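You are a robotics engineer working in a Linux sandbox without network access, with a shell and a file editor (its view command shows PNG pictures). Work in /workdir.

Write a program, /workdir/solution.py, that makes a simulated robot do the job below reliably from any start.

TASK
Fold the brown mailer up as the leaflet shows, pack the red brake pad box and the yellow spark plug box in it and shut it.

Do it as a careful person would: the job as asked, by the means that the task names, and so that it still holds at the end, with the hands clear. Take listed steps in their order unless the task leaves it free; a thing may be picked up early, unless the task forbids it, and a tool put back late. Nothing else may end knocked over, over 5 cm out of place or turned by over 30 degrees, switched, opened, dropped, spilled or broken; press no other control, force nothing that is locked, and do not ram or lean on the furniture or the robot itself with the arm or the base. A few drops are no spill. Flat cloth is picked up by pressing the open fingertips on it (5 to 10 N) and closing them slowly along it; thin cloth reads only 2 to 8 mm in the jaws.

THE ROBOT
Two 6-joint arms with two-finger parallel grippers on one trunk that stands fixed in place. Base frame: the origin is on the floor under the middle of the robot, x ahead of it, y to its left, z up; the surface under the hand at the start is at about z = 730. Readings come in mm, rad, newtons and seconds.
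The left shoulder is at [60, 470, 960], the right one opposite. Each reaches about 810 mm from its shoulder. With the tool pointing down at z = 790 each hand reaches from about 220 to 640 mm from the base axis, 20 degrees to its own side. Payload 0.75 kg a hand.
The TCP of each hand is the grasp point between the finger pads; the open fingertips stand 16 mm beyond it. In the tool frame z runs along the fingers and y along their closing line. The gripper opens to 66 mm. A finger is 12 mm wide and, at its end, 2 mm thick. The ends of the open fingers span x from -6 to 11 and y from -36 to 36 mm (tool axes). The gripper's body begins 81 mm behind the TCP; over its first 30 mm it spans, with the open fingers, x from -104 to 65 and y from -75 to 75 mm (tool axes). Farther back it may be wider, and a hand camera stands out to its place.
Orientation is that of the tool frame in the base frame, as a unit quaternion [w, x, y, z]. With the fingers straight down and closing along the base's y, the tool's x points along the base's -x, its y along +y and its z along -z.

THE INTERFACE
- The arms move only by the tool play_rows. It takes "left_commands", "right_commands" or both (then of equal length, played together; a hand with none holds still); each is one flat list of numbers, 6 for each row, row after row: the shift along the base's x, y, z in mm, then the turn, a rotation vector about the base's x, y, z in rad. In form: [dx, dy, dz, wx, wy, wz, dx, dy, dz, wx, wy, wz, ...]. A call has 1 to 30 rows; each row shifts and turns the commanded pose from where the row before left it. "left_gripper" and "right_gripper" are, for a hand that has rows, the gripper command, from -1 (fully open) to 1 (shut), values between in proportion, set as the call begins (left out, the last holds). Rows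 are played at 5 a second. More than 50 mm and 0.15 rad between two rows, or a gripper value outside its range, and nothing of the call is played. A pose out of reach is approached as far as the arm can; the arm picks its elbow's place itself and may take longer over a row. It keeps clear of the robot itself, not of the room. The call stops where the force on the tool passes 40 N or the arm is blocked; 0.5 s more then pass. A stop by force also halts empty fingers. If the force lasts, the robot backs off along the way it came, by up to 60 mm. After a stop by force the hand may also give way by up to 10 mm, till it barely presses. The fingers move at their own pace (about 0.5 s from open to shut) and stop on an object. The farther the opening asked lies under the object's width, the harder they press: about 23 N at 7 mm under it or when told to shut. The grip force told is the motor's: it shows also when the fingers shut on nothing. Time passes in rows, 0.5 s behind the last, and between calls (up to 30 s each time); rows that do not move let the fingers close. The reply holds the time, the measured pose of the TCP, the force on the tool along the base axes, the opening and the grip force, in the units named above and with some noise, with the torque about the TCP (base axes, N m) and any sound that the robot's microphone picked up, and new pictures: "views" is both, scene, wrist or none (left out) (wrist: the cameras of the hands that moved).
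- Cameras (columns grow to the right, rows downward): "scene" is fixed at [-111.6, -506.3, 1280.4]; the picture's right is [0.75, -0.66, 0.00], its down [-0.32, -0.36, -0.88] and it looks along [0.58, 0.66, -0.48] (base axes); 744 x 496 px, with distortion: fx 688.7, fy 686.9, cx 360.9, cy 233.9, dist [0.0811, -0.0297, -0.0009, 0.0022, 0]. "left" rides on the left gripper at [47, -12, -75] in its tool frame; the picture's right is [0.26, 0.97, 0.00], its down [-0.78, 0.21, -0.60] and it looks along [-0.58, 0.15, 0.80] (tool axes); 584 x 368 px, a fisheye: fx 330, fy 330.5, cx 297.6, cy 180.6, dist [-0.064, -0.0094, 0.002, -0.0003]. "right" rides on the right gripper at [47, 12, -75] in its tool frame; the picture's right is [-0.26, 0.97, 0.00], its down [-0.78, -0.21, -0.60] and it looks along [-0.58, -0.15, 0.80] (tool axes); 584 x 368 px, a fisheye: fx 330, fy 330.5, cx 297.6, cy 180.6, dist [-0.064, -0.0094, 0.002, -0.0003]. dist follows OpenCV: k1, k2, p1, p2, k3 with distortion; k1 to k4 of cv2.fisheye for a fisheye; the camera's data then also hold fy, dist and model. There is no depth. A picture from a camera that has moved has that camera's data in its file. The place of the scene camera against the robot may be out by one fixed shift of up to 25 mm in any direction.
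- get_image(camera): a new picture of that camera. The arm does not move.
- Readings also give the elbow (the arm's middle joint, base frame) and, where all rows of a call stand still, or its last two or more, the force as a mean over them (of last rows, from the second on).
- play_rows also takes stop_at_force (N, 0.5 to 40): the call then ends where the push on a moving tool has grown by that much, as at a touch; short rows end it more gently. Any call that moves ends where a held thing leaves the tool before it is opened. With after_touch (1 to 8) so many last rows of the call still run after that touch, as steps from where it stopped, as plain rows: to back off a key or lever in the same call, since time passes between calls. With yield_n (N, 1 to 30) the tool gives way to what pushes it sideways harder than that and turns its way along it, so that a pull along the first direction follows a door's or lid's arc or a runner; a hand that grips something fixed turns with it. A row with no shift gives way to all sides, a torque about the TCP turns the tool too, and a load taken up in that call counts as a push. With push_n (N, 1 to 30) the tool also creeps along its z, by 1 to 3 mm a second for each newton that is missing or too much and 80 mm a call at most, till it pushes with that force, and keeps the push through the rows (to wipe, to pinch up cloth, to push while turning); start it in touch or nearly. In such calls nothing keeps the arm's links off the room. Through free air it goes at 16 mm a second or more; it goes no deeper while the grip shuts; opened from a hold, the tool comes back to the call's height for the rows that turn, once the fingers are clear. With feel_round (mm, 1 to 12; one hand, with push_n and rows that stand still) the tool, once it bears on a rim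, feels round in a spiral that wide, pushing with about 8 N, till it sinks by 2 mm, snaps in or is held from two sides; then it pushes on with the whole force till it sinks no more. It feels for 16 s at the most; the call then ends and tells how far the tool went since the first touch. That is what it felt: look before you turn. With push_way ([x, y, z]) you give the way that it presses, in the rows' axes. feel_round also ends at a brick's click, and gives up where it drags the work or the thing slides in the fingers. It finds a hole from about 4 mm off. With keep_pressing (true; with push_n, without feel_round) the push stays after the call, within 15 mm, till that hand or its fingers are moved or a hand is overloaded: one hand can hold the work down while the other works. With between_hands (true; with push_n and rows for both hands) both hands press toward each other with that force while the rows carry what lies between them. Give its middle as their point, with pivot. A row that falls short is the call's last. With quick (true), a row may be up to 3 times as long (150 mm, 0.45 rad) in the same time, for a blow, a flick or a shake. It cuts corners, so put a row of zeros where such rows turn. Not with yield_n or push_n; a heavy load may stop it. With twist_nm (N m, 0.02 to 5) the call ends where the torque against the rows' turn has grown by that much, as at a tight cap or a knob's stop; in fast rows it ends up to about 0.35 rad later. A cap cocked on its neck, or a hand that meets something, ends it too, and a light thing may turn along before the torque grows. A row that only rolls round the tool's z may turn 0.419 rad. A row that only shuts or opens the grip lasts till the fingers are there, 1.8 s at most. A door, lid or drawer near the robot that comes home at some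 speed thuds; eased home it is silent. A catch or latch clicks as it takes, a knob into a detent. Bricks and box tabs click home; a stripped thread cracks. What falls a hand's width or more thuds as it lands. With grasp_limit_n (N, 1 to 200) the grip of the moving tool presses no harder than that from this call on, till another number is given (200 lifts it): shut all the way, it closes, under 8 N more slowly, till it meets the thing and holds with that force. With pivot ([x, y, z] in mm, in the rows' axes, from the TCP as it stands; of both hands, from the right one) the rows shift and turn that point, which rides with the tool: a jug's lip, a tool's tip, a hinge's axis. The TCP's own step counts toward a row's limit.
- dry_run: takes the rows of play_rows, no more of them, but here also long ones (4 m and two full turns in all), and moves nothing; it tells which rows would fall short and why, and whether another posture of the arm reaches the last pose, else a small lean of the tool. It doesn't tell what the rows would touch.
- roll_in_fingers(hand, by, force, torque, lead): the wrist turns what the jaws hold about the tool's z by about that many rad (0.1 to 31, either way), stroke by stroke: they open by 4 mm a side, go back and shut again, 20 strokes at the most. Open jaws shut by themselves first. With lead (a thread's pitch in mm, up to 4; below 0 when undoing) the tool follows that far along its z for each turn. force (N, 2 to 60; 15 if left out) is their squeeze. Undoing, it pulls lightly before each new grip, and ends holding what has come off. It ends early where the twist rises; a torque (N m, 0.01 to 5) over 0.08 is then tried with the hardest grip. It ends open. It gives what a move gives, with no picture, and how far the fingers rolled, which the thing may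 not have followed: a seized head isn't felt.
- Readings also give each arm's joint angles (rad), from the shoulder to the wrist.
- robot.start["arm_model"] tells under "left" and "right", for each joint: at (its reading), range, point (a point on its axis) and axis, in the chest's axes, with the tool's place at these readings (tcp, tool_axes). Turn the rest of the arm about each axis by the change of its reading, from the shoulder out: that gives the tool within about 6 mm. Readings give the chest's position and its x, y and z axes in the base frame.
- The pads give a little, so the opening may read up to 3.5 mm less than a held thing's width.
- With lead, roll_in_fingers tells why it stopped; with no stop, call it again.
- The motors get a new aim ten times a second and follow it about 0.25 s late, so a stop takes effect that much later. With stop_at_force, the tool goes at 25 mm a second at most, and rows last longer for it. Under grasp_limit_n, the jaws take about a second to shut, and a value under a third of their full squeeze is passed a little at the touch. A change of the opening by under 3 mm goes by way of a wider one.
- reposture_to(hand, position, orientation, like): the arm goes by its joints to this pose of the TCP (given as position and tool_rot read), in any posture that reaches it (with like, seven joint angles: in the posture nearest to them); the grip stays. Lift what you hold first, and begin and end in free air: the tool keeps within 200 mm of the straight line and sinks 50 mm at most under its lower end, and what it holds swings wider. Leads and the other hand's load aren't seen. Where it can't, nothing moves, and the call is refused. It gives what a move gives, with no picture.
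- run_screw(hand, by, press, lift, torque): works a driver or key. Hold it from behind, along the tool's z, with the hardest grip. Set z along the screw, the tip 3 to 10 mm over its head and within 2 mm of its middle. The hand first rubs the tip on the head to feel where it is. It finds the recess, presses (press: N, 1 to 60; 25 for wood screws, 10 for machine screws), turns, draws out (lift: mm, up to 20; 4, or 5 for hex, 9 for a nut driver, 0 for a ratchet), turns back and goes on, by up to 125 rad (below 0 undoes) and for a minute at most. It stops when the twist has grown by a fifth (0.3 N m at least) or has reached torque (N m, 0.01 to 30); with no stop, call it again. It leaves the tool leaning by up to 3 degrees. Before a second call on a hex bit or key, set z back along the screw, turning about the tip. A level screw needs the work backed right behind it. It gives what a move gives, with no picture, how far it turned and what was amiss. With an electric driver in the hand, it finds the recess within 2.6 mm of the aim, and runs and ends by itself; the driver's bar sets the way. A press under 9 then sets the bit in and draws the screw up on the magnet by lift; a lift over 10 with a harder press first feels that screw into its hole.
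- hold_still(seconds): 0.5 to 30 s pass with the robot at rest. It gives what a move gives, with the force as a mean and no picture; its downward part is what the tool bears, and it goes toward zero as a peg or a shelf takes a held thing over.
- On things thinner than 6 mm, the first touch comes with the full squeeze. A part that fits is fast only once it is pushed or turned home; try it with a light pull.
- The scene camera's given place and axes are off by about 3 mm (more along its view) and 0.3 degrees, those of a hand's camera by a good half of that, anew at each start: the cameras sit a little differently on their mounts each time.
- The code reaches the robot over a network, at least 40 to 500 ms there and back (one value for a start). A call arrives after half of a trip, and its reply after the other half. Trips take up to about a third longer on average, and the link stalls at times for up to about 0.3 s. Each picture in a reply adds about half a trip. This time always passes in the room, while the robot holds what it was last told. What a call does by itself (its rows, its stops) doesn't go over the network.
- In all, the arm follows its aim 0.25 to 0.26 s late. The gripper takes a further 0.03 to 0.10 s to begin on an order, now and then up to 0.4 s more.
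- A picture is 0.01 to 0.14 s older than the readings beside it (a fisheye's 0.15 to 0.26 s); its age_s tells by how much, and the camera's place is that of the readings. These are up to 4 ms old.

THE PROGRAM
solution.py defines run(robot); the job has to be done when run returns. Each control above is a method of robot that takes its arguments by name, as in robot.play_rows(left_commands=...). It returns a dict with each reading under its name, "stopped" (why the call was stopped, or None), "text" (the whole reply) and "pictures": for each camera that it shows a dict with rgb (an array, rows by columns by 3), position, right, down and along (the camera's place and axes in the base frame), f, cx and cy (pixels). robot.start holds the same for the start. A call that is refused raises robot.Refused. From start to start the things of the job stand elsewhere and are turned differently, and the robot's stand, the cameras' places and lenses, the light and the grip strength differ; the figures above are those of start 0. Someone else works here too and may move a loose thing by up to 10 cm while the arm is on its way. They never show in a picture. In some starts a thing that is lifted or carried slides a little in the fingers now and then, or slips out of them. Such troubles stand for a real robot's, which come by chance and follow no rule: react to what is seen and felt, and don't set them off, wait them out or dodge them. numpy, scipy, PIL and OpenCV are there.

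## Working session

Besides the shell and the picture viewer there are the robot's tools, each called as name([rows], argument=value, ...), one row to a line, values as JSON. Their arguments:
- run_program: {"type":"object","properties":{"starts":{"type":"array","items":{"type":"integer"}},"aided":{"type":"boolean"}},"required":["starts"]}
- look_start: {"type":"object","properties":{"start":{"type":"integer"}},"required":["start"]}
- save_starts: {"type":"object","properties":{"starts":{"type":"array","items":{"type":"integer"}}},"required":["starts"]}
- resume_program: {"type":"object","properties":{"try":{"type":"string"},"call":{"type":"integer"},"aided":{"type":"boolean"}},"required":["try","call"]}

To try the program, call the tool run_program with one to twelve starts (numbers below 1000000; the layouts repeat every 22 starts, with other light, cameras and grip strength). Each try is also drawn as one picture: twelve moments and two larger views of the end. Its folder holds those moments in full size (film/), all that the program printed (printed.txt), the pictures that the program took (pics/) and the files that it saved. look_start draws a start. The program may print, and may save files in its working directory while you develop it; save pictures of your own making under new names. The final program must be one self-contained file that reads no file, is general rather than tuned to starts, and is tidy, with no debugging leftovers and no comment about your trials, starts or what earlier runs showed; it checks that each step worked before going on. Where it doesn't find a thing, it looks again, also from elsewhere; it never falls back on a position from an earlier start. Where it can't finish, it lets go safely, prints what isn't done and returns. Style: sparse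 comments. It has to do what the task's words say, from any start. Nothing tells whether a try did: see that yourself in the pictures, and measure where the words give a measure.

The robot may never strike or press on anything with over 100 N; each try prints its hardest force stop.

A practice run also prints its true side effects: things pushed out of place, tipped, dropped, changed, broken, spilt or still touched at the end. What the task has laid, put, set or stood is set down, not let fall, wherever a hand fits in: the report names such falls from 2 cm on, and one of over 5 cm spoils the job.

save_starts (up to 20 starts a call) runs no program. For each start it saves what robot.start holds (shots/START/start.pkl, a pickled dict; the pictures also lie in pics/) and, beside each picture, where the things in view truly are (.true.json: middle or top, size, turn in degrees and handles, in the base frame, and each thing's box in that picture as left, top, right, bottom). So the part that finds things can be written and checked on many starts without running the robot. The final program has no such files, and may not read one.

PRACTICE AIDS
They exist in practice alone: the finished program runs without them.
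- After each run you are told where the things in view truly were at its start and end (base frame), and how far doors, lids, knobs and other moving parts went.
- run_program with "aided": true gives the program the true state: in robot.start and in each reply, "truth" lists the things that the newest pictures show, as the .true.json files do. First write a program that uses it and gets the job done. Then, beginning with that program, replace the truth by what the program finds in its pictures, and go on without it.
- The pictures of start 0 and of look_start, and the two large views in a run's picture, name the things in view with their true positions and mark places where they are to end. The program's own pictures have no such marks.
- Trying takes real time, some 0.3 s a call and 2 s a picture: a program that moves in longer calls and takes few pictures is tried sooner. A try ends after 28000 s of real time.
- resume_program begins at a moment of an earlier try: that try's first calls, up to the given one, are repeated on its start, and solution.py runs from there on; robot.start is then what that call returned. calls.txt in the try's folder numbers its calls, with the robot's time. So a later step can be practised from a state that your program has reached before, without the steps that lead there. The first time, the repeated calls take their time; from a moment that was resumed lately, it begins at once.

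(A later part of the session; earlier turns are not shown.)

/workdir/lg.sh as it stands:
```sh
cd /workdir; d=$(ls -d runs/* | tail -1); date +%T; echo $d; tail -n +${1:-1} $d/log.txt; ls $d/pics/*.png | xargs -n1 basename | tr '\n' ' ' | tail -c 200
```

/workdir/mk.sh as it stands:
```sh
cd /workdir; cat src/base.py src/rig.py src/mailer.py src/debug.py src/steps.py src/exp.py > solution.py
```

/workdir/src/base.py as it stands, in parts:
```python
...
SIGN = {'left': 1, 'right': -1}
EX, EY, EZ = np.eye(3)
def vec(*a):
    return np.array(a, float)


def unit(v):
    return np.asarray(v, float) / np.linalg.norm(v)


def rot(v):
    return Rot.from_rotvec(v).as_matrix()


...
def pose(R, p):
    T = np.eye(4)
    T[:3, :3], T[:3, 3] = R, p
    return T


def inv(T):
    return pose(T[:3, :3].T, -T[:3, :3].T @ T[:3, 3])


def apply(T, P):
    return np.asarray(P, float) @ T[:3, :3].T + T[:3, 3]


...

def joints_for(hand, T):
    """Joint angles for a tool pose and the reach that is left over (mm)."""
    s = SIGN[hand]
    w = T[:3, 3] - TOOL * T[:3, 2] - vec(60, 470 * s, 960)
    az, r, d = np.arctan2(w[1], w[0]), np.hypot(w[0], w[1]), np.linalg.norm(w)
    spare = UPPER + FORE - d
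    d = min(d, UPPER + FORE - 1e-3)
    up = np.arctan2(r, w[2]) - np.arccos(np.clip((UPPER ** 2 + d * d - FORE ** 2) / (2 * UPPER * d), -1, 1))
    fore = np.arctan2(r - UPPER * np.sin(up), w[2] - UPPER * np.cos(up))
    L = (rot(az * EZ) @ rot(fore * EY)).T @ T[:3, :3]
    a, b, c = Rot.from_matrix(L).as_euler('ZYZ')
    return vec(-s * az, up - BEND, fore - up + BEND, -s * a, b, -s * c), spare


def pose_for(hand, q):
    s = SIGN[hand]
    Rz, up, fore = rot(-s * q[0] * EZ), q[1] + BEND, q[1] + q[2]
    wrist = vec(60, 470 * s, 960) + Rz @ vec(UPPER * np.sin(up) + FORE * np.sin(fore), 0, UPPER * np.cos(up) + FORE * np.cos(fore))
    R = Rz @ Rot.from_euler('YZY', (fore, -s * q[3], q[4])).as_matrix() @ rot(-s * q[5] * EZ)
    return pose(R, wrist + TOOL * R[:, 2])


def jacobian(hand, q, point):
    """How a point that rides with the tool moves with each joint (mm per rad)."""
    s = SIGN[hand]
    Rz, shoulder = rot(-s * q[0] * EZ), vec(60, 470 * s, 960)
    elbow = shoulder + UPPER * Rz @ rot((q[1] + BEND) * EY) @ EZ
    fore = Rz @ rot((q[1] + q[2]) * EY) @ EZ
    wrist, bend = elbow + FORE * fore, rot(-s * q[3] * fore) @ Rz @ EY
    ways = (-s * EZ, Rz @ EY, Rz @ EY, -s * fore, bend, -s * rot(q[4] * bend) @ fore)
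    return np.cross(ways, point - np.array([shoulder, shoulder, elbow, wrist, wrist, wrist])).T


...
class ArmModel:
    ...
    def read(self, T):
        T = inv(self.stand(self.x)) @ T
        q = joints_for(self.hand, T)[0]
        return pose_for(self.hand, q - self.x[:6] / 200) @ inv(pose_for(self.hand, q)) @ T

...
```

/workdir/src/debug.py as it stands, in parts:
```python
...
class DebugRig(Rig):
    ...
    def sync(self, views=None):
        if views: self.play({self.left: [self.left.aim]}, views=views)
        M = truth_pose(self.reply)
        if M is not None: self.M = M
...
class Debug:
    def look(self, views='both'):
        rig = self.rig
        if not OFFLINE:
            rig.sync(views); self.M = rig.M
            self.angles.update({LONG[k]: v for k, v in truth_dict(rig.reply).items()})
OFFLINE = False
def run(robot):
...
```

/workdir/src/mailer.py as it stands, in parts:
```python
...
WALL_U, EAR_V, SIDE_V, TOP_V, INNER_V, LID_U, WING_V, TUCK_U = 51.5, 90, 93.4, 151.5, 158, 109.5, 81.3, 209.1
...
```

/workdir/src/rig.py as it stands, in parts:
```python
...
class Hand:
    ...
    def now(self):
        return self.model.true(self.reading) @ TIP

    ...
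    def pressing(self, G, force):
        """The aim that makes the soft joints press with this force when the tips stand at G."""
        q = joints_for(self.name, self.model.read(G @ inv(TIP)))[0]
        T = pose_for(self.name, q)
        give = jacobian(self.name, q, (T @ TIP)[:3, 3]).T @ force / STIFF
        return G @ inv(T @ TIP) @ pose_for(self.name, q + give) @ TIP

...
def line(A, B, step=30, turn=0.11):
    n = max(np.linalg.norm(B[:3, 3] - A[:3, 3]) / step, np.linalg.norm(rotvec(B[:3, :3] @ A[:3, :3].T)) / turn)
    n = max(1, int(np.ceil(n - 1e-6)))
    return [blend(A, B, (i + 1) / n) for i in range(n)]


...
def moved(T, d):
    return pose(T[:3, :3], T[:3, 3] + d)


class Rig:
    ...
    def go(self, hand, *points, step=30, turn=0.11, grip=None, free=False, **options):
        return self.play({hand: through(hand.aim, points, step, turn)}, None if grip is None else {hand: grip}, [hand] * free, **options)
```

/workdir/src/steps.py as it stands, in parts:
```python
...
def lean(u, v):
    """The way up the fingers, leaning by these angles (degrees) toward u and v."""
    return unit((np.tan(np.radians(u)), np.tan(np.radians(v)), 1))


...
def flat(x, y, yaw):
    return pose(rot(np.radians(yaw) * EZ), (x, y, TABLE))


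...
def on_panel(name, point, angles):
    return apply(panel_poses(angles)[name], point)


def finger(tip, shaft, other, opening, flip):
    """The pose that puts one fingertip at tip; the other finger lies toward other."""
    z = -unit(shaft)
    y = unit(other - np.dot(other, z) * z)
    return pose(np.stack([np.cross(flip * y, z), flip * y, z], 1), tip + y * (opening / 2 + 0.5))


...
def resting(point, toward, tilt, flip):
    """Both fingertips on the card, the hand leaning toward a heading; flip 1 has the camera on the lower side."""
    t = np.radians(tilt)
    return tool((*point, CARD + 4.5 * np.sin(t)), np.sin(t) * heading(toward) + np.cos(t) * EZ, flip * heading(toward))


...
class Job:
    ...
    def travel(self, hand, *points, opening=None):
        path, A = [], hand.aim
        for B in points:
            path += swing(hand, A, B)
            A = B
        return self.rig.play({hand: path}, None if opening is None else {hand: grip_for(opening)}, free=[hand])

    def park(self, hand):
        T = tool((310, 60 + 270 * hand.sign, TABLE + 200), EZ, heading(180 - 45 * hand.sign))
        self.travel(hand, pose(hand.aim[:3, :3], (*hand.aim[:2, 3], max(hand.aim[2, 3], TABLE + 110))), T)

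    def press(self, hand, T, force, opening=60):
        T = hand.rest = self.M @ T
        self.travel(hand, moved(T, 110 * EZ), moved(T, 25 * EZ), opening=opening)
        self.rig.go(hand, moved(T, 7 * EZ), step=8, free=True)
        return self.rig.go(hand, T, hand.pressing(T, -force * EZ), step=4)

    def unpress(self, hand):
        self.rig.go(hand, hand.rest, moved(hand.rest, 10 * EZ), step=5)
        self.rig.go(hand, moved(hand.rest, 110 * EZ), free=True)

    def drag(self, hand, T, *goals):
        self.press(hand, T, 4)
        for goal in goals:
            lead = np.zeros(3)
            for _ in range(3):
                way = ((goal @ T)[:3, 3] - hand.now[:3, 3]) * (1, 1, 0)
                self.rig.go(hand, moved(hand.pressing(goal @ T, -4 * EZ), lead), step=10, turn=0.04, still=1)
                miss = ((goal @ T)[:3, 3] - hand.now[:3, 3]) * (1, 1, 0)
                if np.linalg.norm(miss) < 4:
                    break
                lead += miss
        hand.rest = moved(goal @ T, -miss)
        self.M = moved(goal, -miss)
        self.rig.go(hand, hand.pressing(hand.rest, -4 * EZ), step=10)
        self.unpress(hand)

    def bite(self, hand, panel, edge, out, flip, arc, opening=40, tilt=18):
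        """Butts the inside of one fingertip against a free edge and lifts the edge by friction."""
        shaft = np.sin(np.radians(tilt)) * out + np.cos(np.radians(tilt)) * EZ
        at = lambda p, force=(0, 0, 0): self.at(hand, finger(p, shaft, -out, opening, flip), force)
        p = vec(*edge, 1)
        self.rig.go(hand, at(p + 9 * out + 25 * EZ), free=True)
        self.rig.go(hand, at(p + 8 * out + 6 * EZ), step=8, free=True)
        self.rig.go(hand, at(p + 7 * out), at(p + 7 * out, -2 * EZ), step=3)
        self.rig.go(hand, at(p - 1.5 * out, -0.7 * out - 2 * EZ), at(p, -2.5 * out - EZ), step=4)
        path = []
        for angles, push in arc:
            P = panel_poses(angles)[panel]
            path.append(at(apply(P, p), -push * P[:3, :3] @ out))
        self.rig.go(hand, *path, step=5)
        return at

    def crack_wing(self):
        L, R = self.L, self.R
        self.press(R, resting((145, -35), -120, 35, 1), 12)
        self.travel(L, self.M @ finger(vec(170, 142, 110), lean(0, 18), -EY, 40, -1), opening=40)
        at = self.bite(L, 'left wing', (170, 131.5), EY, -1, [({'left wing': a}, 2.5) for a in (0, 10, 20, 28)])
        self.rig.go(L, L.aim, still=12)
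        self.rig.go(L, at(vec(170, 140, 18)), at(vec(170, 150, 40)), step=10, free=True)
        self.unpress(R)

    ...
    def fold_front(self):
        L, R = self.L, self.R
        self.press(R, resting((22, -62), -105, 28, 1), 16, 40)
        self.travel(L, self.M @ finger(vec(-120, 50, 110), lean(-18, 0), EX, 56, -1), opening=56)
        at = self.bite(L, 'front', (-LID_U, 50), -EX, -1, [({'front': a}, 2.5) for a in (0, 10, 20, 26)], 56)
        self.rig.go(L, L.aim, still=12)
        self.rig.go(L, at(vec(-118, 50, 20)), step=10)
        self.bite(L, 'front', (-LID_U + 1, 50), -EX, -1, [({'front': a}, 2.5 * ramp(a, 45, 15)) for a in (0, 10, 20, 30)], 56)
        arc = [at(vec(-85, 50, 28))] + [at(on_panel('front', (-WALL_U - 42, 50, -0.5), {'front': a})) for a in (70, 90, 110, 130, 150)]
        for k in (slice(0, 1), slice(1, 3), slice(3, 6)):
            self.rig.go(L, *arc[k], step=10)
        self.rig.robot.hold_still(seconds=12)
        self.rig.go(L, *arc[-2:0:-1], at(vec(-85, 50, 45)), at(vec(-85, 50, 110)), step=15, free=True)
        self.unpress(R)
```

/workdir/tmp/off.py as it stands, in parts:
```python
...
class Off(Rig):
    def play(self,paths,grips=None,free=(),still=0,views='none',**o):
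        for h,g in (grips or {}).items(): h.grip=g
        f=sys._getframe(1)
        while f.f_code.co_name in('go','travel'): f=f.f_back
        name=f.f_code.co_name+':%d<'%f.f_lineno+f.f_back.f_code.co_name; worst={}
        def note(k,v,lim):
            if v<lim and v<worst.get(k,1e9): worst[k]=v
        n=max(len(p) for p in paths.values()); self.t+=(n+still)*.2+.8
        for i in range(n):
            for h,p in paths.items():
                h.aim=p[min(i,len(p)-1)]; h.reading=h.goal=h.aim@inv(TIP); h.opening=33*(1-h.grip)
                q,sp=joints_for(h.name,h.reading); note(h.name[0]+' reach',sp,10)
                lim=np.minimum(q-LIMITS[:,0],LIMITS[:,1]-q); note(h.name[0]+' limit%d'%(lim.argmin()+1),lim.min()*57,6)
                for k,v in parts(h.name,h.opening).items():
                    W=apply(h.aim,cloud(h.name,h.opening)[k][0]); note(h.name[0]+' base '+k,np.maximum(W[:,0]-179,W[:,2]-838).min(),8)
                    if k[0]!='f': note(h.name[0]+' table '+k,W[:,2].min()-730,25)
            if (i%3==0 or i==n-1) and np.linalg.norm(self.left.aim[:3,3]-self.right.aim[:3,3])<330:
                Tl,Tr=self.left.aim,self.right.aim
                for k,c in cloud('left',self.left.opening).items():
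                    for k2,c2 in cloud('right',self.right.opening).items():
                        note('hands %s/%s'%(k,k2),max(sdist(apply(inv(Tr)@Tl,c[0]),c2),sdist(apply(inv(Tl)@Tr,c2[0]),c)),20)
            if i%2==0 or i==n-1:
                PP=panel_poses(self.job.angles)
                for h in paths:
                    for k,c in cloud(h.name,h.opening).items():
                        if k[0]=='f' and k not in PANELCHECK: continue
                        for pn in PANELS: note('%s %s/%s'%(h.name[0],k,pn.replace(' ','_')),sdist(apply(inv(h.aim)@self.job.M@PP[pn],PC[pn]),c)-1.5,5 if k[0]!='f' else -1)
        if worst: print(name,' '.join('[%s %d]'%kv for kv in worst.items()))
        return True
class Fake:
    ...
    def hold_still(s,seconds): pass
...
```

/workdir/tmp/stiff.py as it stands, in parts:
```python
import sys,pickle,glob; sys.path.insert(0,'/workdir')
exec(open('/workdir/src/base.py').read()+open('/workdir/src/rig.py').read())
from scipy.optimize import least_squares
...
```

resume_program(try="025_start4", call=16, aided=true)

```text
start 4: the program ran to its end; ended at 107 s after 47 calls; force stops 0; side effects: mailer lid is still touched; picture: runs/027_start4/film.png
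truly, at the start (base frame, mm): brown mailer middle [306.0, 24.0, 731.0], turned -98.0 degrees; red brake pad box middle [545.0, -137.0, 741.0], turned 14.0 degrees; brown mailer inside top [310.0, 24.0, 733.0], turned -98.0 degrees; yellow spark plug box middle [524.0, -251.0, 741.0], turned 76.0 degrees; round orange lens middle [405.0, -300.0, 754.0], turned -90.0 degrees; round orange lens middle [305.0, -300.0, 754.0], turned -90.0 degrees; chrome reflector bowl middle [370.0, -385.0, 741.0], turned -90.0 degrees; blue jet kit box middle [324.0, -230.0, 739.0], turned -90.0 degrees; large white bulb middle [280.0, -417.0, 757.0], turned -90.0 degrees; brown mailer left outer wall middle [324.0, 146.0, 731.0], turned to -0.0 degrees (shut 90.0, open 0.0); brown mailer left back ear middle [400.0, 124.0, 731.0], turned to 0.0 degrees (shut 90.0, open 0.0); brown mailer back wall middle [386.0, 13.0, 731.0], turned to -0.0 degrees (shut 90.0, open 0.0); black lamp housing middle [485.0, -435.0, 744.0], turned -90.0 degrees; brown mailer left wall top middle [328.0, 178.0, 731.0], turned to -0.0 degrees (shut 90.0, open 0.0); red reflector button middle [360.0, -457.0, 737.0], turned -90.0 degrees; brown mailer left front ear middle [244.0, 147.0, 731.0], turned to -0.0 degrees (shut 90.0, open 0.0)
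truly, at the end (base frame, mm): brown mailer middle [298.0, 97.0, 732.0], turned -98.0 degrees; red brake pad box middle [545.0, -137.0, 741.0], turned 14.0 degrees; brown mailer inside top [302.0, 96.0, 733.0], turned -98.0 degrees; yellow spark plug box middle [524.0, -251.0, 741.0], turned 76.0 degrees; brown mailer left lid wing middle [469.0, 176.0, 740.0], turned to 23.9 degrees (shut 90.0, open 0.0); brown mailer lid middle [456.0, 75.0, 731.0], turned to 0.1 degrees (shut 90.0, open 0.0); brown mailer right lid wing middle [442.0, -27.0, 732.0], turned to 0.3 degrees (shut 90.0, open 0.0); brown mailer back wall middle [377.0, 86.0, 731.0], turned to -0.1 degrees (shut 90.0, open 0.0); brown mailer right back ear middle [361.0, -25.0, 732.0], turned to 0.2 degrees (shut 90.0, open 0.0); brown mailer left back ear middle [391.0, 197.0, 732.0], turned to 0.1 degrees (shut 90.0, open 0.0); brown mailer tuck flap middle [530.0, 65.0, 732.0], turned to 0.1 degrees (shut 90.0, open 0.0); brown mailer right outer wall middle [281.0, -25.0, 732.0], turned to 0.0 degrees (shut 90.0, open 0.0); brown mailer left outer wall middle [314.0, 218.0, 732.0], turned to -0.0 degrees (shut 90.0, open 0.0); brown mailer right wall top middle [277.0, -57.0, 732.0], turned to 0.0 degrees (shut 90.0, open 0.0); brown mailer left wall top middle [318.0, 250.0, 732.0], turned to 0.0 degrees (shut 90.0, open 0.0); brown mailer left inner wall middle [323.0, 281.0, 732.0], turned to -0.0 degrees (shut 90.0, open 0.0)
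truly, parts that move: brown mailer left outer wall turns from 90 (shut) to 0 (open) degrees: -0 at the start, -0 to -0 on the way, -0 at the end; brown mailer left back ear turns from 90 (shut) to 0 (open) degrees: 0 at the start, 0 to 0.1 on the way, 0.1 at the end; brown mailer back wall turns from 90 (shut) to 0 (open) degrees: -0 at the start, -0.1 to -0 on the way, -0.1 at the end; brown mailer left wall top turns from 90 (shut) to 0 (open) degrees: -0 at the start, -0 to -0 on the way, 0 at the end; brown mailer left front ear turns from 90 (shut) to 0 (open) degrees: -0 at the start, -0 to -0 on the way, 0 at the end; brown mailer right inner wall turns from 90 (shut) to 0 (open) degrees: -0 at the start, -0 to -0 on the way, 0 at the end; brown mailer right wall top turns from 90 (shut) to 0 (open) degrees: -0 at the start, -0 to -0 on the way, 0 at the end; brown mailer right outer wall turns from 90 (shut) to 0 (open) degrees: -0 at the start, -0 to -0 on the way, 0 at the end
```

```bash
cd /workdir && sh lg.sh 1 | sed 's/script //'
```

```text
18:51:51
runs/027_start4
17 l [170.5 140.2 40.5] d[ 0 -3 1] F[-9 5 2] o64 g0  M298,97,732 -8 t0
18 look l [171.2 140.8 40.5] d[ 0 -2 1] F[-9 5 2] o64 g0  
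trial 8 2 3 [-0.4 -0.9 -0. ]
22 l [173.7 136. 1.5] d[14 19 4] F[-1 7 7] o64 g2  
23 l [171.8 132.1 3. ] d[10 17 0] F[ 7 2 -4] o65 g3  lw=2
24 l [171.1 132.1 4.8] d[ 9 17 -4] F[ 9 2 -7] o65 g2  lw=4
trial 8 3 3 [-0.4 -0.9 -0. ]
29 l [169.5 132.1 1.7] d[14 23 4] F[-7 13 7] o65 g3  lw=1
30 l [169.5 131.9 1.8] d[12 24 -2] F[14 1 -4] o65 g3  
31 l [169.6 132. 3.9] d[12 25 -6] F[ 9 4 -7] o65 g3  lw=4
trial 8 1.5 5 [-0.4 -0.9 -0. ]
36 l [172.6 134. 1.4] d[12 11 7] F[-4 6 8] o64 g1  lw=1
37 l [171.5 132. 2.5] d[ 8 13 0] F[ 4 3 -5] o65 g3  lw=2
38 l [170.8 132. 5.6] d[ 7 13 -3] F[ 8 0 -7] o64 g2  lw=6
trial 14 2 3 [-0.4 -0.9 -0. ]
43 l [169.6 132. 1.9] d[ 9 14 4] F[8 2 6] o65 g2  lw=1
44 l [169.7 132. 2.8] d[ 7 16 -1] F[ 0 5 -3] o65 g3  
45 l [169.4 131.8 5.1] d[ 7 16 -5] F[ 5 4 -8] o65 g3  lw=5
trial 4 2 3 [-0.4 -0.9 -0. ]
50 l [172. 134.4 1.4] d[13 18 4] F[-8 10 9] o65 g3  lw=1
51 l [171.1 132. 1.4] d[ 9 17 -1] F[ 3 4 -5] o65 g2  
52 l [168.6 132.1 2.7] d[ 7 18 -6] F[ 3 4 -8] o65 g2  lw=3
trial 8 2.5 3 [-0.4 -0.9 -0. ]
57 l [171.6 131.9 1.5] d[14 19 4] F[-2 7 4] o65 g3  lw=1
58 l [171.6 131.8 2.2] d[12 20 -1] F[ 8 1 -6] o65 g4  
59 l [170.2 130.5 14.2] d[10 22 -5] F[ 2 4 -8] o65 g2  lw=16
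60 l [169.7 126.7 23.4] d[10 22 -3] F[ 4 5 -6] o65 g2  lw=28
61 hold_still l [169.8 125.9 25. ] d[10 21 -2] F[ 3 4 -5] o65 g2 | r [145. -36.2 6. ] d[ 9 16 30] F[ 1 -1 19] o60 g0  lw=30
62 l [168.6 118.6 32.6] d[ 9 19 -1] F[ 1 5 -4] o65 g2  lw=45
63 l [172.8 141.9 11.5] d[0 0 1] F[ 2 -1 3] o64 g0  lw=24
024_left.png 
```

```bash
cd /workdir && python3 - <<'E'
s=open('/workdir/src/steps.py').read()
s=s[:s.index('    def drag(')]+'''    def drag(self, hand, T, *goals):
        self.press(hand, T, 8)
        for goal in goals:
            way = unit(((goal @ T)[:3, 3] - hand.now[:3, 3]) * (1, 1, 0))
            start = pose(hand.rest[:3, :3], hand.rest[:3, 3])
            hand.rest = goal @ T
            self.rig.go(hand, *[hand.pressing(P, 4.5 * way - 8 * EZ) for P in [start] + line(start, hand.rest, 10, 0.04)], step=10, turn=0.04)
            self.rig.go(hand, hand.pressing(hand.rest, -8 * EZ), step=10)
        self.M = goal
        self.unpress(hand)

    def crack(self, hand, panel, edge, out, flip, arc):
        """Butts the inside of one fingertip against a free edge, lifts the edge by friction and lets it spring back."""
        shaft = unit(0.14 * out + EZ)
        at = lambda p, force=(0, 0, 0): self.at(hand, finger(p, shaft, -out, 64, flip), force)
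        p = vec(*edge, 0.5)
        way = self.M[:3, :3].T @ unit(np.cross(EZ, apply(self.M, p) - shoulder(hand.name)))
        way *= -np.sign(way @ out)
        q, push = p + 6 * way / (way @ out), 2.2 * way
        self.travel(hand, at(q + 110 * EZ), at(q + 20 * EZ), opening=64)
        self.rig.go(hand, at(q + 6 * EZ), step=8, free=True)
        self.rig.go(hand, at(q), at(q, -3 * EZ), step=3)
        self.rig.go(hand, at(p, push - 3 * EZ), step=6)
        path = [at(p, push - k * EZ) for k in np.linspace(2.4, 0, 5)] + [at(p + z * EZ, push) for z in (0.5, 1, 1.5, 2)]
        self.rig.go(hand, *path, *[at(on_panel(panel, p, angles), push) for angles in arc], step=6, still=15)
        top = on_panel(panel, p, arc[-1])[2] * EZ
        self.rig.go(hand, at(q + 0.6 * top), at(q + 0.6 * top + 8 * out), step=8, free=True)

    def crack_wing(self):
        L, R = self.L, self.R
        self.press(R, resting((145, -35), -120, 35, 1), 12)
        self.crack(L, 'left wing', (172, 131.5), EY, -1, [{'left wing': a} for a in range(5, 41, 5)])
        self.unpress(R)

    def raise_back(self):
        L, R = self.L, self.R

        def under(angle, r, v):
            shaft = lean(0, 50)
            other = rot(-shaft * np.radians(np.clip(angle - 10, 0, 90))) @ -EY
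            tip = on_panel('back', (WALL_U + r, v, -1), {'back': angle})
            return self.at(L, finger(np.maximum(tip, (-999, -999, 6)), shaft, other, 40, -1))
        self.travel(L, moved(under(0, 112, 150), 40 * EZ), opening=40)
        self.press(R, resting((-30, -70), 0, 4, 1), 10, 50)
        self.rig.go(L, under(0, 112, 142), under(0, 112, 118), step=10)
        arc = [under(*a) for a in ((8, 112, 105), (18, 110, 90), (30, 100, 76), (45, 92, 70), (60, 88, 68), (75, 88, 68), (88, 88, 68))]
        for k in (slice(0, 2), slice(2, 4), slice(4, 7)):
            self.rig.go(L, *arc[k], step=10)
        self.rig.robot.hold_still(seconds=8)
        self.rig.go(L, *arc[-2:2:-1], under(35, 95, 90), under(35, 95, 170), step=15, free=True)
        self.unpress(R)

    def fold_front(self):
        L, R = self.L, self.R
        self.press(R, resting((26, -62), -90, 36, -1), 16, 30)
        self.crack(L, 'front', (-LID_U, -30), -EX, 1, [{'front': a} for a in range(5, 46, 5)])
        at = lambda p: self.at(L, finger(p, lean(-12, 0), EX, 40, 1))
        self.travel(L, at(vec(-122, 60, 30)), at(vec(-118, 60, 7)), opening=40)
        arc = [at(vec(-104, 60, 7)), at(vec(-88, 60, 26))] + [at(on_panel('front', (-WALL_U - 42, 60, -0.5), {'front': a})) for a in (70, 90, 110, 130, 150)]
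        for k in (slice(0, 2), slice(2, 4), slice(4, 7)):
            self.rig.go(L, *arc[k], step=10)
        self.rig.robot.hold_still(seconds=12)
        self.rig.go(L, *arc[-2:1:-1], at(vec(-80, 60, 45)), at(vec(-80, 60, 110)), step=15, free=True)
        self.unpress(R)
'''
open('/workdir/src/steps.py','w').write(s)
s=open('/workdir/src/base.py').read()
s=s.replace("def joints_for(","def shoulder(hand):\n    return vec(60, 470 * SIGN[hand], 960)\n\n\ndef joints_for(")
s=s.replace("- vec(60, 470 * s, 960)","- shoulder(hand)").replace("wrist = vec(60, 470 * s, 960)","wrist = shoulder(hand)")
s=s.replace("Rz, shoulder = rot(-s * q[0] * EZ), vec(60, 470 * s, 960)\n    elbow = shoulder +","Rz, root = rot(-s * q[0] * EZ), shoulder(hand)\n    elbow = root +").replace("[shoulder, shoulder, elbow","[root, root, elbow")
open('/workdir/src/base.py','w').write(s)
s=open('/workdir/tmp/off.py').read()
s=s.replace("if i%2==0 or i==n-1:","if (i%2==0 or i==n-1) and not name.startswith(('drag','carry')):")
open('/workdir/tmp/off.py','w').write(s)
E
cat > src/exp.py <<'E'


START, STATE = 4, None
def script(j):
    L, R = j.L, j.R
    j.park(R)
    x, y = j.M[:2, 3]
    j.drag(L, resting((25, 40), 0, 0, -1), moved(j.M, (120 - y) * EY), flat(min(x + 5, 300), 120, 0))
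    j.park(L); j.look()
    L.watch = 1
    j.crack_wing()
    j.raise_back()
    j.angles.update(back=50)
    j.park(R); j.park(L); j.look()
    L.watch = 0
    j.drag(L, resting((-10, 40), 0, 0, -1), flat(365, 120, 8))
    j.park(L); j.look()
    L.watch = -1
    j.fold_front()
    j.park(R); j.park(L); j.look()
E
sh mk.sh; python3 tmp/off.py 4
```

```text
press:463<crack_wing [r table eye 18]
crack:493<crack_wing [hands rail/d405 13]
crack:495<crack_wing [hands rail/d405 17]
unpress:466<crack_wing [r table eye 21]
press:463<raise_back [r base d405 -2]
raise_back:513<script [l table rail 22]
unpress:466<raise_back [r base d405 1]
press:463<fold_front [r table d405 3] [r rail/right_wing 3] [r table rail 24]
fold_front:526<script [l base rail -15]
fold_front:529<script [l base rail -10]
unpress:466<fold_front [r table d405 4] [r rail/right_wing 3]
time 150
```

```bash
cd /workdir && python3 - <<'E'
s=open('/workdir/src/steps.py').read()
s=s.replace("resting((26, -62), -90, 36, -1), 16, 30)","resting((26, -68), -112, 35, 1), 16, 30)")
i=s.index("        at = lambda p: self.at(L, finger(p, lean(-12")
s=s[:i]+s[i:].replace("lean(-12, 0), EX, 40, 1","lean(-10, 0), EX, 56, 1").replace("opening=40","opening=56").replace(", 60, ",", 68, ")
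s=s.replace("resting((145, -35), -120, 35, 1), 12)","resting((145, -45), -120, 35, 1), 12)")
open('/workdir/src/steps.py','w').write(s)
E
sed -i 's/flat(365, 120, 8)/flat(380, 120, 5)/' src/exp.py; sh mk.sh; python3 tmp/off.py 4
```

```text
press:463<crack_wing [r table eye 19]
unpress:466<crack_wing [r table eye 22]
press:463<raise_back [r base d405 -2]
raise_back:513<script [l table rail 22]
unpress:466<raise_back [r base d405 1]
press:463<fold_front [r table eye 15]
crack:488<fold_front [hands f+1/rail 17] [hands rail/d405 11] [hands rail/mount 16]
crack:489<fold_front [hands f+1/rail 12] [hands rail/rail 13] [hands rail/d405 11] [hands rail/mount 12]
crack:490<fold_front [hands f+1/rail 10] [hands rail/rail 10] [hands rail/d405 11] [hands rail/mount 12]
crack:491<fold_front [hands f+1/rail 13] [hands rail/rail 11] [hands rail/d405 0] [hands rail/mount 16] [hands f+1/d405 18] [hands d405/rail 18] [hands d405/motor 9]
crack:493<fold_front [hands f+1/d405 0] [hands rail/rail 15] [hands rail/d405 -12] [hands d405/rail 19] [hands d405/motor -3]
crack:495<fold_front [hands f+1/d405 4] [hands rail/d405 -8] [hands d405/motor -1] [hands f+1/rail 19] [hands rail/mount 19]
fold_front:529<script [hands d405/d405 18]
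fold_front:529<script [hands d405/d405 -9]
fold_front:531<script [hands d405/d405 -5]
unpress:466<fold_front [r table eye 18]
unpress:467<fold_front [hands d405/rail 8]
park:457<script [hands d405/rail 8]
time 145
```

run_program(starts=[4], aided=true)

```text
start 4: the program ran to its end; ended at 172 s after 69 calls; force stops 0; side effects: none; picture: runs/028_start4/film.png
truly, at the start (base frame, mm): brown mailer middle [306.0, 24.0, 731.0], turned -98.0 degrees; red brake pad box middle [545.0, -137.0, 741.0], turned 14.0 degrees; brown mailer inside top [310.0, 24.0, 733.0], turned -98.0 degrees; yellow spark plug box middle [524.0, -251.0, 741.0], turned 76.0 degrees; round orange lens middle [405.0, -300.0, 754.0], turned -90.0 degrees; round orange lens middle [305.0, -300.0, 754.0], turned -90.0 degrees; chrome reflector bowl middle [370.0, -385.0, 741.0], turned -90.0 degrees; blue jet kit box middle [324.0, -230.0, 739.0], turned -90.0 degrees; large white bulb middle [280.0, -417.0, 757.0], turned -90.0 degrees; brown mailer left outer wall middle [324.0, 146.0, 731.0], turned to -0.0 degrees (shut 90.0, open 0.0); brown mailer left back ear middle [400.0, 124.0, 731.0], turned to 0.0 degrees (shut 90.0, open 0.0); brown mailer back wall middle [386.0, 13.0, 731.0], turned to -0.0 degrees (shut 90.0, open 0.0); black lamp housing middle [485.0, -435.0, 744.0], turned -90.0 degrees; brown mailer left wall top middle [328.0, 178.0, 731.0], turned to -0.0 degrees (shut 90.0, open 0.0); red reflector button middle [360.0, -457.0, 737.0], turned -90.0 degrees; brown mailer left front ear middle [244.0, 147.0, 731.0], turned to -0.0 degrees (shut 90.0, open 0.0)
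truly, at the end (base frame, mm): brown mailer middle [361.0, 115.0, 732.0], turned -92.0 degrees; red brake pad box middle [545.0, -137.0, 741.0], turned 14.0 degrees; brown mailer inside top [365.0, 115.0, 733.0], turned -92.0 degrees; round orange lens middle [305.0, -300.0, 754.0], turned -90.0 degrees; blue jet kit box middle [324.0, -230.0, 739.0], turned -90.0 degrees; brown mailer left inner wall middle [369.0, 302.0, 732.0], turned to -0.0 degrees (shut 90.0, open 0.0); round orange lens middle [405.0, -300.0, 754.0], turned -90.0 degrees; brown mailer left wall top middle [367.0, 270.0, 732.0], turned to -0.0 degrees (shut 90.0, open 0.0); brown mailer left front ear middle [287.0, 231.0, 732.0], turned to 0.0 degrees (shut 90.0, open 0.0); brown mailer left outer wall middle [366.0, 238.0, 732.0], turned to 0.1 degrees (shut 90.0, open 0.0); brown mailer right inner wall middle [354.0, -71.0, 732.0], turned to 0.0 degrees (shut 90.0, open 0.0); brown mailer left back ear middle [445.0, 225.0, 732.0], turned to 0.0 degrees (shut 90.0, open 0.0); brown mailer right wall top middle [355.0, -39.0, 732.0], turned to 0.0 degrees (shut 90.0, open 0.0); chrome reflector bowl middle [370.0, -385.0, 741.0], turned -90.0 degrees; large white bulb middle [280.0, -417.0, 757.0], turned -90.0 degrees; brown mailer right outer wall middle [356.0, -7.0, 732.0], turned to 0.1 degrees (shut 90.0, open 0.0)
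truly, parts that move: brown mailer left outer wall turns from 90 (shut) to 0 (open) degrees: -0 at the start, -0 to 0.2 on the way, 0.1 at the end; brown mailer left back ear turns from 90 (shut) to 0 (open) degrees: 0 at the start, 0 to 0.1 on the way, 0 at the end; brown mailer back wall turns from 90 (shut) to 0 (open) degrees: -0 at the start, -0.1 to 0.1 on the way, 0 at the end; brown mailer left wall top turns from 90 (shut) to 0 (open) degrees: -0 at the start, -0 to -0 on the way, -0 at the end; brown mailer left front ear turns from 90 (shut) to 0 (open) degrees: -0 at the start, -0 to -0 on the way, 0 at the end; brown mailer right inner wall turns from 90 (shut) to 0 (open) degrees: -0 at the start, -0 to -0 on the way, 0 at the end; brown mailer right wall top turns from 90 (shut) to 0 (open) degrees: -0 at the start, -0 to -0 on the way, 0 at the end; brown mailer right outer wall turns from 90 (shut) to 0 (open) degrees: -0 at the start, -0 to 0.1 on the way, 0.1 at the end
```

```bash
cd /workdir && sh lg.sh 1 | grep -v park | awk '!/press/ || /M|=/'
```

```text
18:59:15
runs/028_start4
5 drag l [23.9 42.7 4. ] d[ 3 -14 10] F[ 6 -10 6] o60 g2  M310,125,731 -9 t0
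6 drag l [19.4 33.6 3.9] d[ 3 -5 8] F[-3 3 3] o60 g0  
7 drag l [16.4 32.6 3.7] d[10 -5 9] F[ 9 -7 5] o60 g1  M296,128,731 -6 t0
8 drag l [17.9 32.8 3.6] d[ 0 -6 7] F[-2 0 1] o60 g0  M298,128,731 -7 t0
9 unpress l [21.9 34. 11.6] d[ 0 -1 -1] F[ 4 -3 -6] o60 g0  M299,128,732 -7 t0
12 look l [-14.6 200.7 199.3] d[-1 -1 -1] F[0 0 4] o60 g0  
15 press r [144. -45.8 6.1] d[ 9 17 31] F[ 2 0 17] o60 g0  M298,127,732 -7 t0
16 crack l [176.7 137.8 21.9] d[1 0 1] F[ 0 -1 3] o64 g0  
17 crack l [175.6 137. 5.8] d[ 0 -1 -1] F[1 0 3] o64 g0  
18 crack l [175.1 137.3 1.4] d[ 2 -2 4] F[-1 0 8] o64 g0  
19 crack l [173.8 133.2 1.6] d[11 16 4] F[-8 9 8] o65 g2  
20 crack l [164.5 102.1 30.7] d[-1 -1 -3] F[ 1 -1 -6] o64 g0  
21 crack l [164.8 101.9 31.1] d[-1 -1 -2] F[ 1 -1 -5] o64 g0  
22 crack l [173.4 147.3 17.1] d[-2 1 -3] F[12 -5 -5] o64 g0  
25 raise_back l [165. 150.1 45.9] d[0 0 0] F[11 0 -6] o40 g0  
29 raise_back l [166.3 116. 10.6] d[ 2 -2 5] F[-6 1 4] o40 g0  
30 raise_back l [157.4 88.5 33. ] d[-1 -2 0] F[10 -1 -7] o40 g0  
31 raise_back l [118.8 69.3 64.6] d[ 0 -1 0] F[ 9 -3 -6] o40 g0  
32 raise_back l [58.5 66.2 90.2] d[ 1 -2 1] F[ 7 -2 -6] o40 g0  
33 hold_still l [58. 66. 90.6] d[ 0 -3 1] F[ 4 -2 -5] o40 g0 | r [-30.3 -67.5 3. ] d[ 2 9 15] F[ 1 3 15] o50 g0  
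34 raise_back l [132.6 169.5 54.4] d[ 0 -1 1] F[ 6 -1 -5] o40 g0  
39 look l [ 1.4 221.2 199.5] d[ 0 2 -1] F[ 9 -4 1] o40 g0  
42 press l [-8.3 39.1 3.4] d[ 6 -5 6] F[ 0 1 15] o60 g0  M298,127,731 -7 t0
43 drag l [11.8 47.9 3.9] d[ 0 -7 6] F[-8 4 6] o60 g0  M366,118,731 -3 t0
44 drag l [11.1 47.7 3.8] d[15 3 8] F[ 6 0 10] o60 g0  M363,118,731 -2 t0
45 unpress l [ 6.2 41.4 12.3] d[ 3 -1 -1] F[ 3 -3 -8] o60 g0  M362,117,732 -2 t0
48 look l [-61.3 211.8 198. ] d[-1 1 -2] F[1 0 4] o60 g0  
51 press r [ 26.5 -68.3 6.1] d[15 19 36] F[-1 -1 22] o30 g0  M360,115,731 -2 t0
52 crack l [-115. -30.5 21.2] d[-2 0 1] F[ 1 -1 4] o64 g0  
53 crack l [-111.5 -29.1 6.9] d[2 1 0] F[-2 3 4] o64 g0  
54 crack l [-113.7 -29.5 0.5] d[ 2 -1 3] F[-2 5 11] o64 g0  
55 crack l [-113.8 -29.1 0.7] d[-15 -12 3] F[-8 0 13] o65 g3  
56 crack l [-80.4 -21.4 40.3] d[-2 -2 -1] F[-1 -1 -6] o64 g0  M361,115,731 -2 t0
57 crack l [-80.2 -21.6 40.7] d[-1 -2 -1] F[ 1 -1 -6] o64 g0  
58 crack l [-122.5 -31.4 23.1] d[-1 0 -3] F[ 6 -9 -5] o64 g0  
59 fold_front l [-116. 67.5 8.4] d[ 1 -2 2] F[-1 0 4] o56 g0  
60 fold_front l [-87.3 72.8 24.9] d[-1 3 -1] F[-1 0 -7] o56 g0  
61 fold_front l [-51.8 72.3 42.7] d[ 0 2 -1] F[-5 6 2] o56 g0  
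62 fold_front l [-16.3 71.3 24.7] d[-2 1 0] F[-6 5 4] o56 g0  
63 hold_still l [-14.2 71.3 24.4] d[1 1 0] F[-4 5 4] o56 g0 | r [ 26.5 -68.5 6. ] d[15 19 36] F[ 2 0 24] o30 g0  
64 fold_front l [-79.1 71.9 107.5] d[ 0 2 -3] F[ 1 0 -7] o56 g0  
65 unpress r [ 26.9 -67. 10.8] d[ 0 -1 -5] F[ 6 10 -8] o30 g0  M361,115,732 -2 t0
69 look l [-79.7 192.7 198.7] d[-1 1 -1] F[0 0 3] o56 g0  
000_left.png 000_right.png 000_scene.png 015_left.png 015_scene.png 052_left.png 052_scene.png 063_left.png 063_scene.png 090_left.png 090_scene.png 
```

```bash
cd /workdir && python3 - <<'E'
s=open('/workdir/src/steps.py').read()
s=s[:s.index('    def drag(')]+'''    def drag(self, hand, T, goal):
        """Slides the blank under two fingertips: to the left first, then round, then the rest of the way."""
        self.press(hand, T, 8)
        end = goal @ T
        left = moved(hand.rest, max(0, end[1, 3] - hand.rest[1, 3]) * EY)
        for B in (left, pose(end[:3, :3], left[:3, 3]), end):
            A, hand.rest = hand.rest, B
            way = B[:3, 3] - A[:3, 3]
            pull = 4.5 * way / max(8, np.linalg.norm(way))
            path = [hand.pressing(P, pull - 8 * EZ) for P in [A] + line(A, B, 8, 0.03)]
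            self.rig.go(hand, *path, hand.pressing(B, -8 * EZ), step=10, turn=0.04)
        self.M = goal
        self.unpress(hand)

    def slide_to(self, T, x, y, yaw):
        goal = flat(x, y, yaw)
        for _ in range(4):
            off = inv(goal) @ self.M
            if np.linalg.norm(off[:2, 3]) < 9 and abs(off[1, 0]) < 0.06:
                break
            self.drag(self.L, T, goal)
            self.look()

    def crack(self, hand, panel, edge, out, flip, arc):
        """Butts the inside of one fingertip against a free edge, lifts the edge by friction and lets it spring back."""
        shaft = unit(0.14 * out + EZ)
        at = lambda p, force=(0, 0, 0): self.at(hand, finger(p, shaft, -out, 64, flip), force)
        tip = lambda: apply(inv(self.M) @ hand.now, (0, -flip * 32.5, 0))
        p = vec(*edge, 0.5)
        way = self.M[:3, :3].T @ unit(np.cross(EZ, apply(self.M, p) - shoulder(hand.name)))
        way *= -np.sign(way @ out)
        q = p + 7 * way / (way @ out)
        self.travel(hand, at(q + 110 * EZ), at(q + 20 * EZ), opening=64)
        self.rig.go(hand, at(q + 6 * EZ), step=8, free=True)
        self.rig.go(hand, at(q), at(q, -3 * EZ), step=3)
        table = tip()[2]
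        self.rig.go(hand, at(q + 9 * EZ), step=5)
        z = table + 4
        self.rig.go(hand, at(q + z * EZ), step=2)
        for _ in range(3):
            if tip()[2] > table + 0.7:
                z -= min(2.5, tip()[2] - table - 0.2)
                self.rig.go(hand, at(q + z * EZ), step=1)
        self.rig.go(hand, at(p + z * EZ, 3.2 * way), step=5, still=2)
        push = 2.4 * way
        path = [at(p + (z + k) * EZ, push) for k in (0, 0.5, 1, 2, 3)]
        self.rig.go(hand, *path, step=6)
        self.rig.go(hand, *[at(on_panel(panel, p, angles), push) for angles in arc], step=6, still=15)
        top = on_panel(panel, p, arc[-1])[2] * EZ
        self.rig.go(hand, at(q + 0.6 * top), at(q + 0.6 * top + 8 * out), step=8, free=True)

'''+s[s.index('    def crack_wing('):]
s=s.replace("range(5, 41, 5)","range(10, 41, 5)").replace("range(5, 46, 5)","range(10, 46, 5)")
s=s.replace("resting((26, -68), -112, 35, 1), 16, 30)","resting((26, -72), -105, 38, 1), 14, 30)").replace("(-LID_U, -30), -EX","(-LID_U, 25), -EX")
open('/workdir/src/steps.py','w').write(s)
s=open('/workdir/src/debug.py').read()
s=s.replace("""        if not OFFLINE:
            rig.sync(views); self.M = rig.M
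""","""        if not OFFLINE:
            rig.sync(views); self.M = rig.M
            if views == 'both' and 'back' not in self.angles: rig.sync('scene'); self.M = rig.M
""".replace("            if views == 'both' and 'back' not in self.angles: rig.sync('scene'); self.M = rig.M\n",""))
open('/workdir/src/debug.py','w').write(s)
E
cat > src/exp.py <<'E'


START, STATE = 4, None
def script(j):
    L, R = j.L, j.R
    j.park(R)
    j.slide_to(resting((25, 40), 0, 0, -1), min(j.M[0, 3] + 5, 300), 120, 0)
    L.watch = 1
    j.crack_wing()
    j.raise_back()
    j.angles.update(back=50)
    j.park(R); j.park(L); j.look()
    L.watch = 0
    j.slide_to(resting((-10, 40), 0, 0, -1), 380, 120, 5)
    j.park(L)
    L.watch = -1
    j.fold_front()
    j.park(R); j.park(L); j.look()
E
sed -i 's/        self.press(R, resting((145, -45)/        self.park(L)\n&/' src/steps.py; sh mk.sh; python3 tmp/off.py 4 | grep -v "table eye"
```

```text
crack:516<crack_wing [hands rail/d405 19]
press:463<raise_back [r base d405 -2]
raise_back:537<script [l table rail 22]
unpress:466<raise_back [r base d405 1]
crack:503<fold_front [hands d405/rail 19]
crack:512<fold_front [hands d405/rail 17]
crack:515<fold_front [hands d405/rail 17]
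fold_front:553<script [hands d405/d405 16]
fold_front:553<script [hands d405/d405 -3]
fold_front:555<script [hands d405/d405 0]
time 161
```

run_program(starts=[4], aided=true)

```text
start 4: the program ran to its end; ended at 279 s after 133 calls; force stops 0; side effects: none; picture: runs/029_start4/film.png
truly, at the start (base frame, mm): brown mailer middle [306.0, 24.0, 731.0], turned -98.0 degrees; red brake pad box middle [545.0, -137.0, 741.0], turned 14.0 degrees; brown mailer inside top [310.0, 24.0, 733.0], turned -98.0 degrees; yellow spark plug box middle [524.0, -251.0, 741.0], turned 76.0 degrees; round orange lens middle [405.0, -300.0, 754.0], turned -90.0 degrees; round orange lens middle [305.0, -300.0, 754.0], turned -90.0 degrees; chrome reflector bowl middle [370.0, -385.0, 741.0], turned -90.0 degrees; blue jet kit box middle [324.0, -230.0, 739.0], turned -90.0 degrees; large white bulb middle [280.0, -417.0, 757.0], turned -90.0 degrees; brown mailer left outer wall middle [324.0, 146.0, 731.0], turned to -0.0 degrees (shut 90.0, open 0.0); brown mailer left back ear middle [400.0, 124.0, 731.0], turned to 0.0 degrees (shut 90.0, open 0.0); brown mailer back wall middle [386.0, 13.0, 731.0], turned to -0.0 degrees (shut 90.0, open 0.0); black lamp housing middle [485.0, -435.0, 744.0], turned -90.0 degrees; brown mailer left wall top middle [328.0, 178.0, 731.0], turned to -0.0 degrees (shut 90.0, open 0.0); red reflector button middle [360.0, -457.0, 737.0], turned -90.0 degrees; brown mailer left front ear middle [244.0, 147.0, 731.0], turned to -0.0 degrees (shut 90.0, open 0.0)
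truly, at the end (base frame, mm): brown mailer middle [361.0, 114.0, 732.0], turned -98.0 degrees; red brake pad box middle [545.0, -137.0, 741.0], turned 14.0 degrees; brown mailer inside top [365.0, 113.0, 733.0], turned -98.0 degrees; round orange lens middle [305.0, -300.0, 754.0], turned -90.0 degrees; blue jet kit box middle [324.0, -230.0, 739.0], turned -90.0 degrees; round orange lens middle [405.0, -300.0, 754.0], turned -90.0 degrees; brown mailer left inner wall middle [387.0, 298.0, 732.0], turned to -0.0 degrees (shut 90.0, open 0.0); brown mailer left wall top middle [382.0, 267.0, 732.0], turned to -0.0 degrees (shut 90.0, open 0.0); brown mailer left front ear middle [298.0, 236.0, 732.0], turned to 0.0 degrees (shut 90.0, open 0.0); brown mailer left outer wall middle [378.0, 235.0, 732.0], turned to 0.0 degrees (shut 90.0, open 0.0); brown mailer right inner wall middle [336.0, -71.0, 732.0], turned to 0.0 degrees (shut 90.0, open 0.0); brown mailer right wall top middle [340.0, -40.0, 732.0], turned to 0.0 degrees (shut 90.0, open 0.0); chrome reflector bowl middle [370.0, -385.0, 741.0], turned -90.0 degrees; brown mailer left back ear middle [455.0, 214.0, 732.0], turned to 0.1 degrees (shut 90.0, open 0.0); large white bulb middle [280.0, -417.0, 757.0], turned -90.0 degrees; brown mailer right outer wall middle [345.0, -8.0, 732.0], turned to 0.1 degrees (shut 90.0, open 0.0)
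truly, parts that move: brown mailer left outer wall turns from 90 (shut) to 0 (open) degrees: -0 at the start, -0 to 0.1 on the way, 0 at the end; brown mailer left back ear turns from 90 (shut) to 0 (open) degrees: 0 at the start, 0 to 0.2 on the way, 0.1 at the end; brown mailer back wall turns from 90 (shut) to 0 (open) degrees: -0 at the start, -0.1 to 0.1 on the way, 0 at the end; brown mailer left wall top turns from 90 (shut) to 0 (open) degrees: -0 at the start, -0 to -0 on the way, -0 at the end; brown mailer left front ear turns from 90 (shut) to 0 (open) degrees: -0 at the start, -0 to -0 on the way, 0 at the end; brown mailer right inner wall turns from 90 (shut) to 0 (open) degrees: -0 at the start, -0 to -0 on the way, 0 at the end; brown mailer right wall top turns from 90 (shut) to 0 (open) degrees: -0 at the start, -0 to -0 on the way, 0 at the end; brown mailer right outer wall turns from 90 (shut) to 0 (open) degrees: -0 at the start, -0 to 0.1 on the way, 0.1 at the end
```

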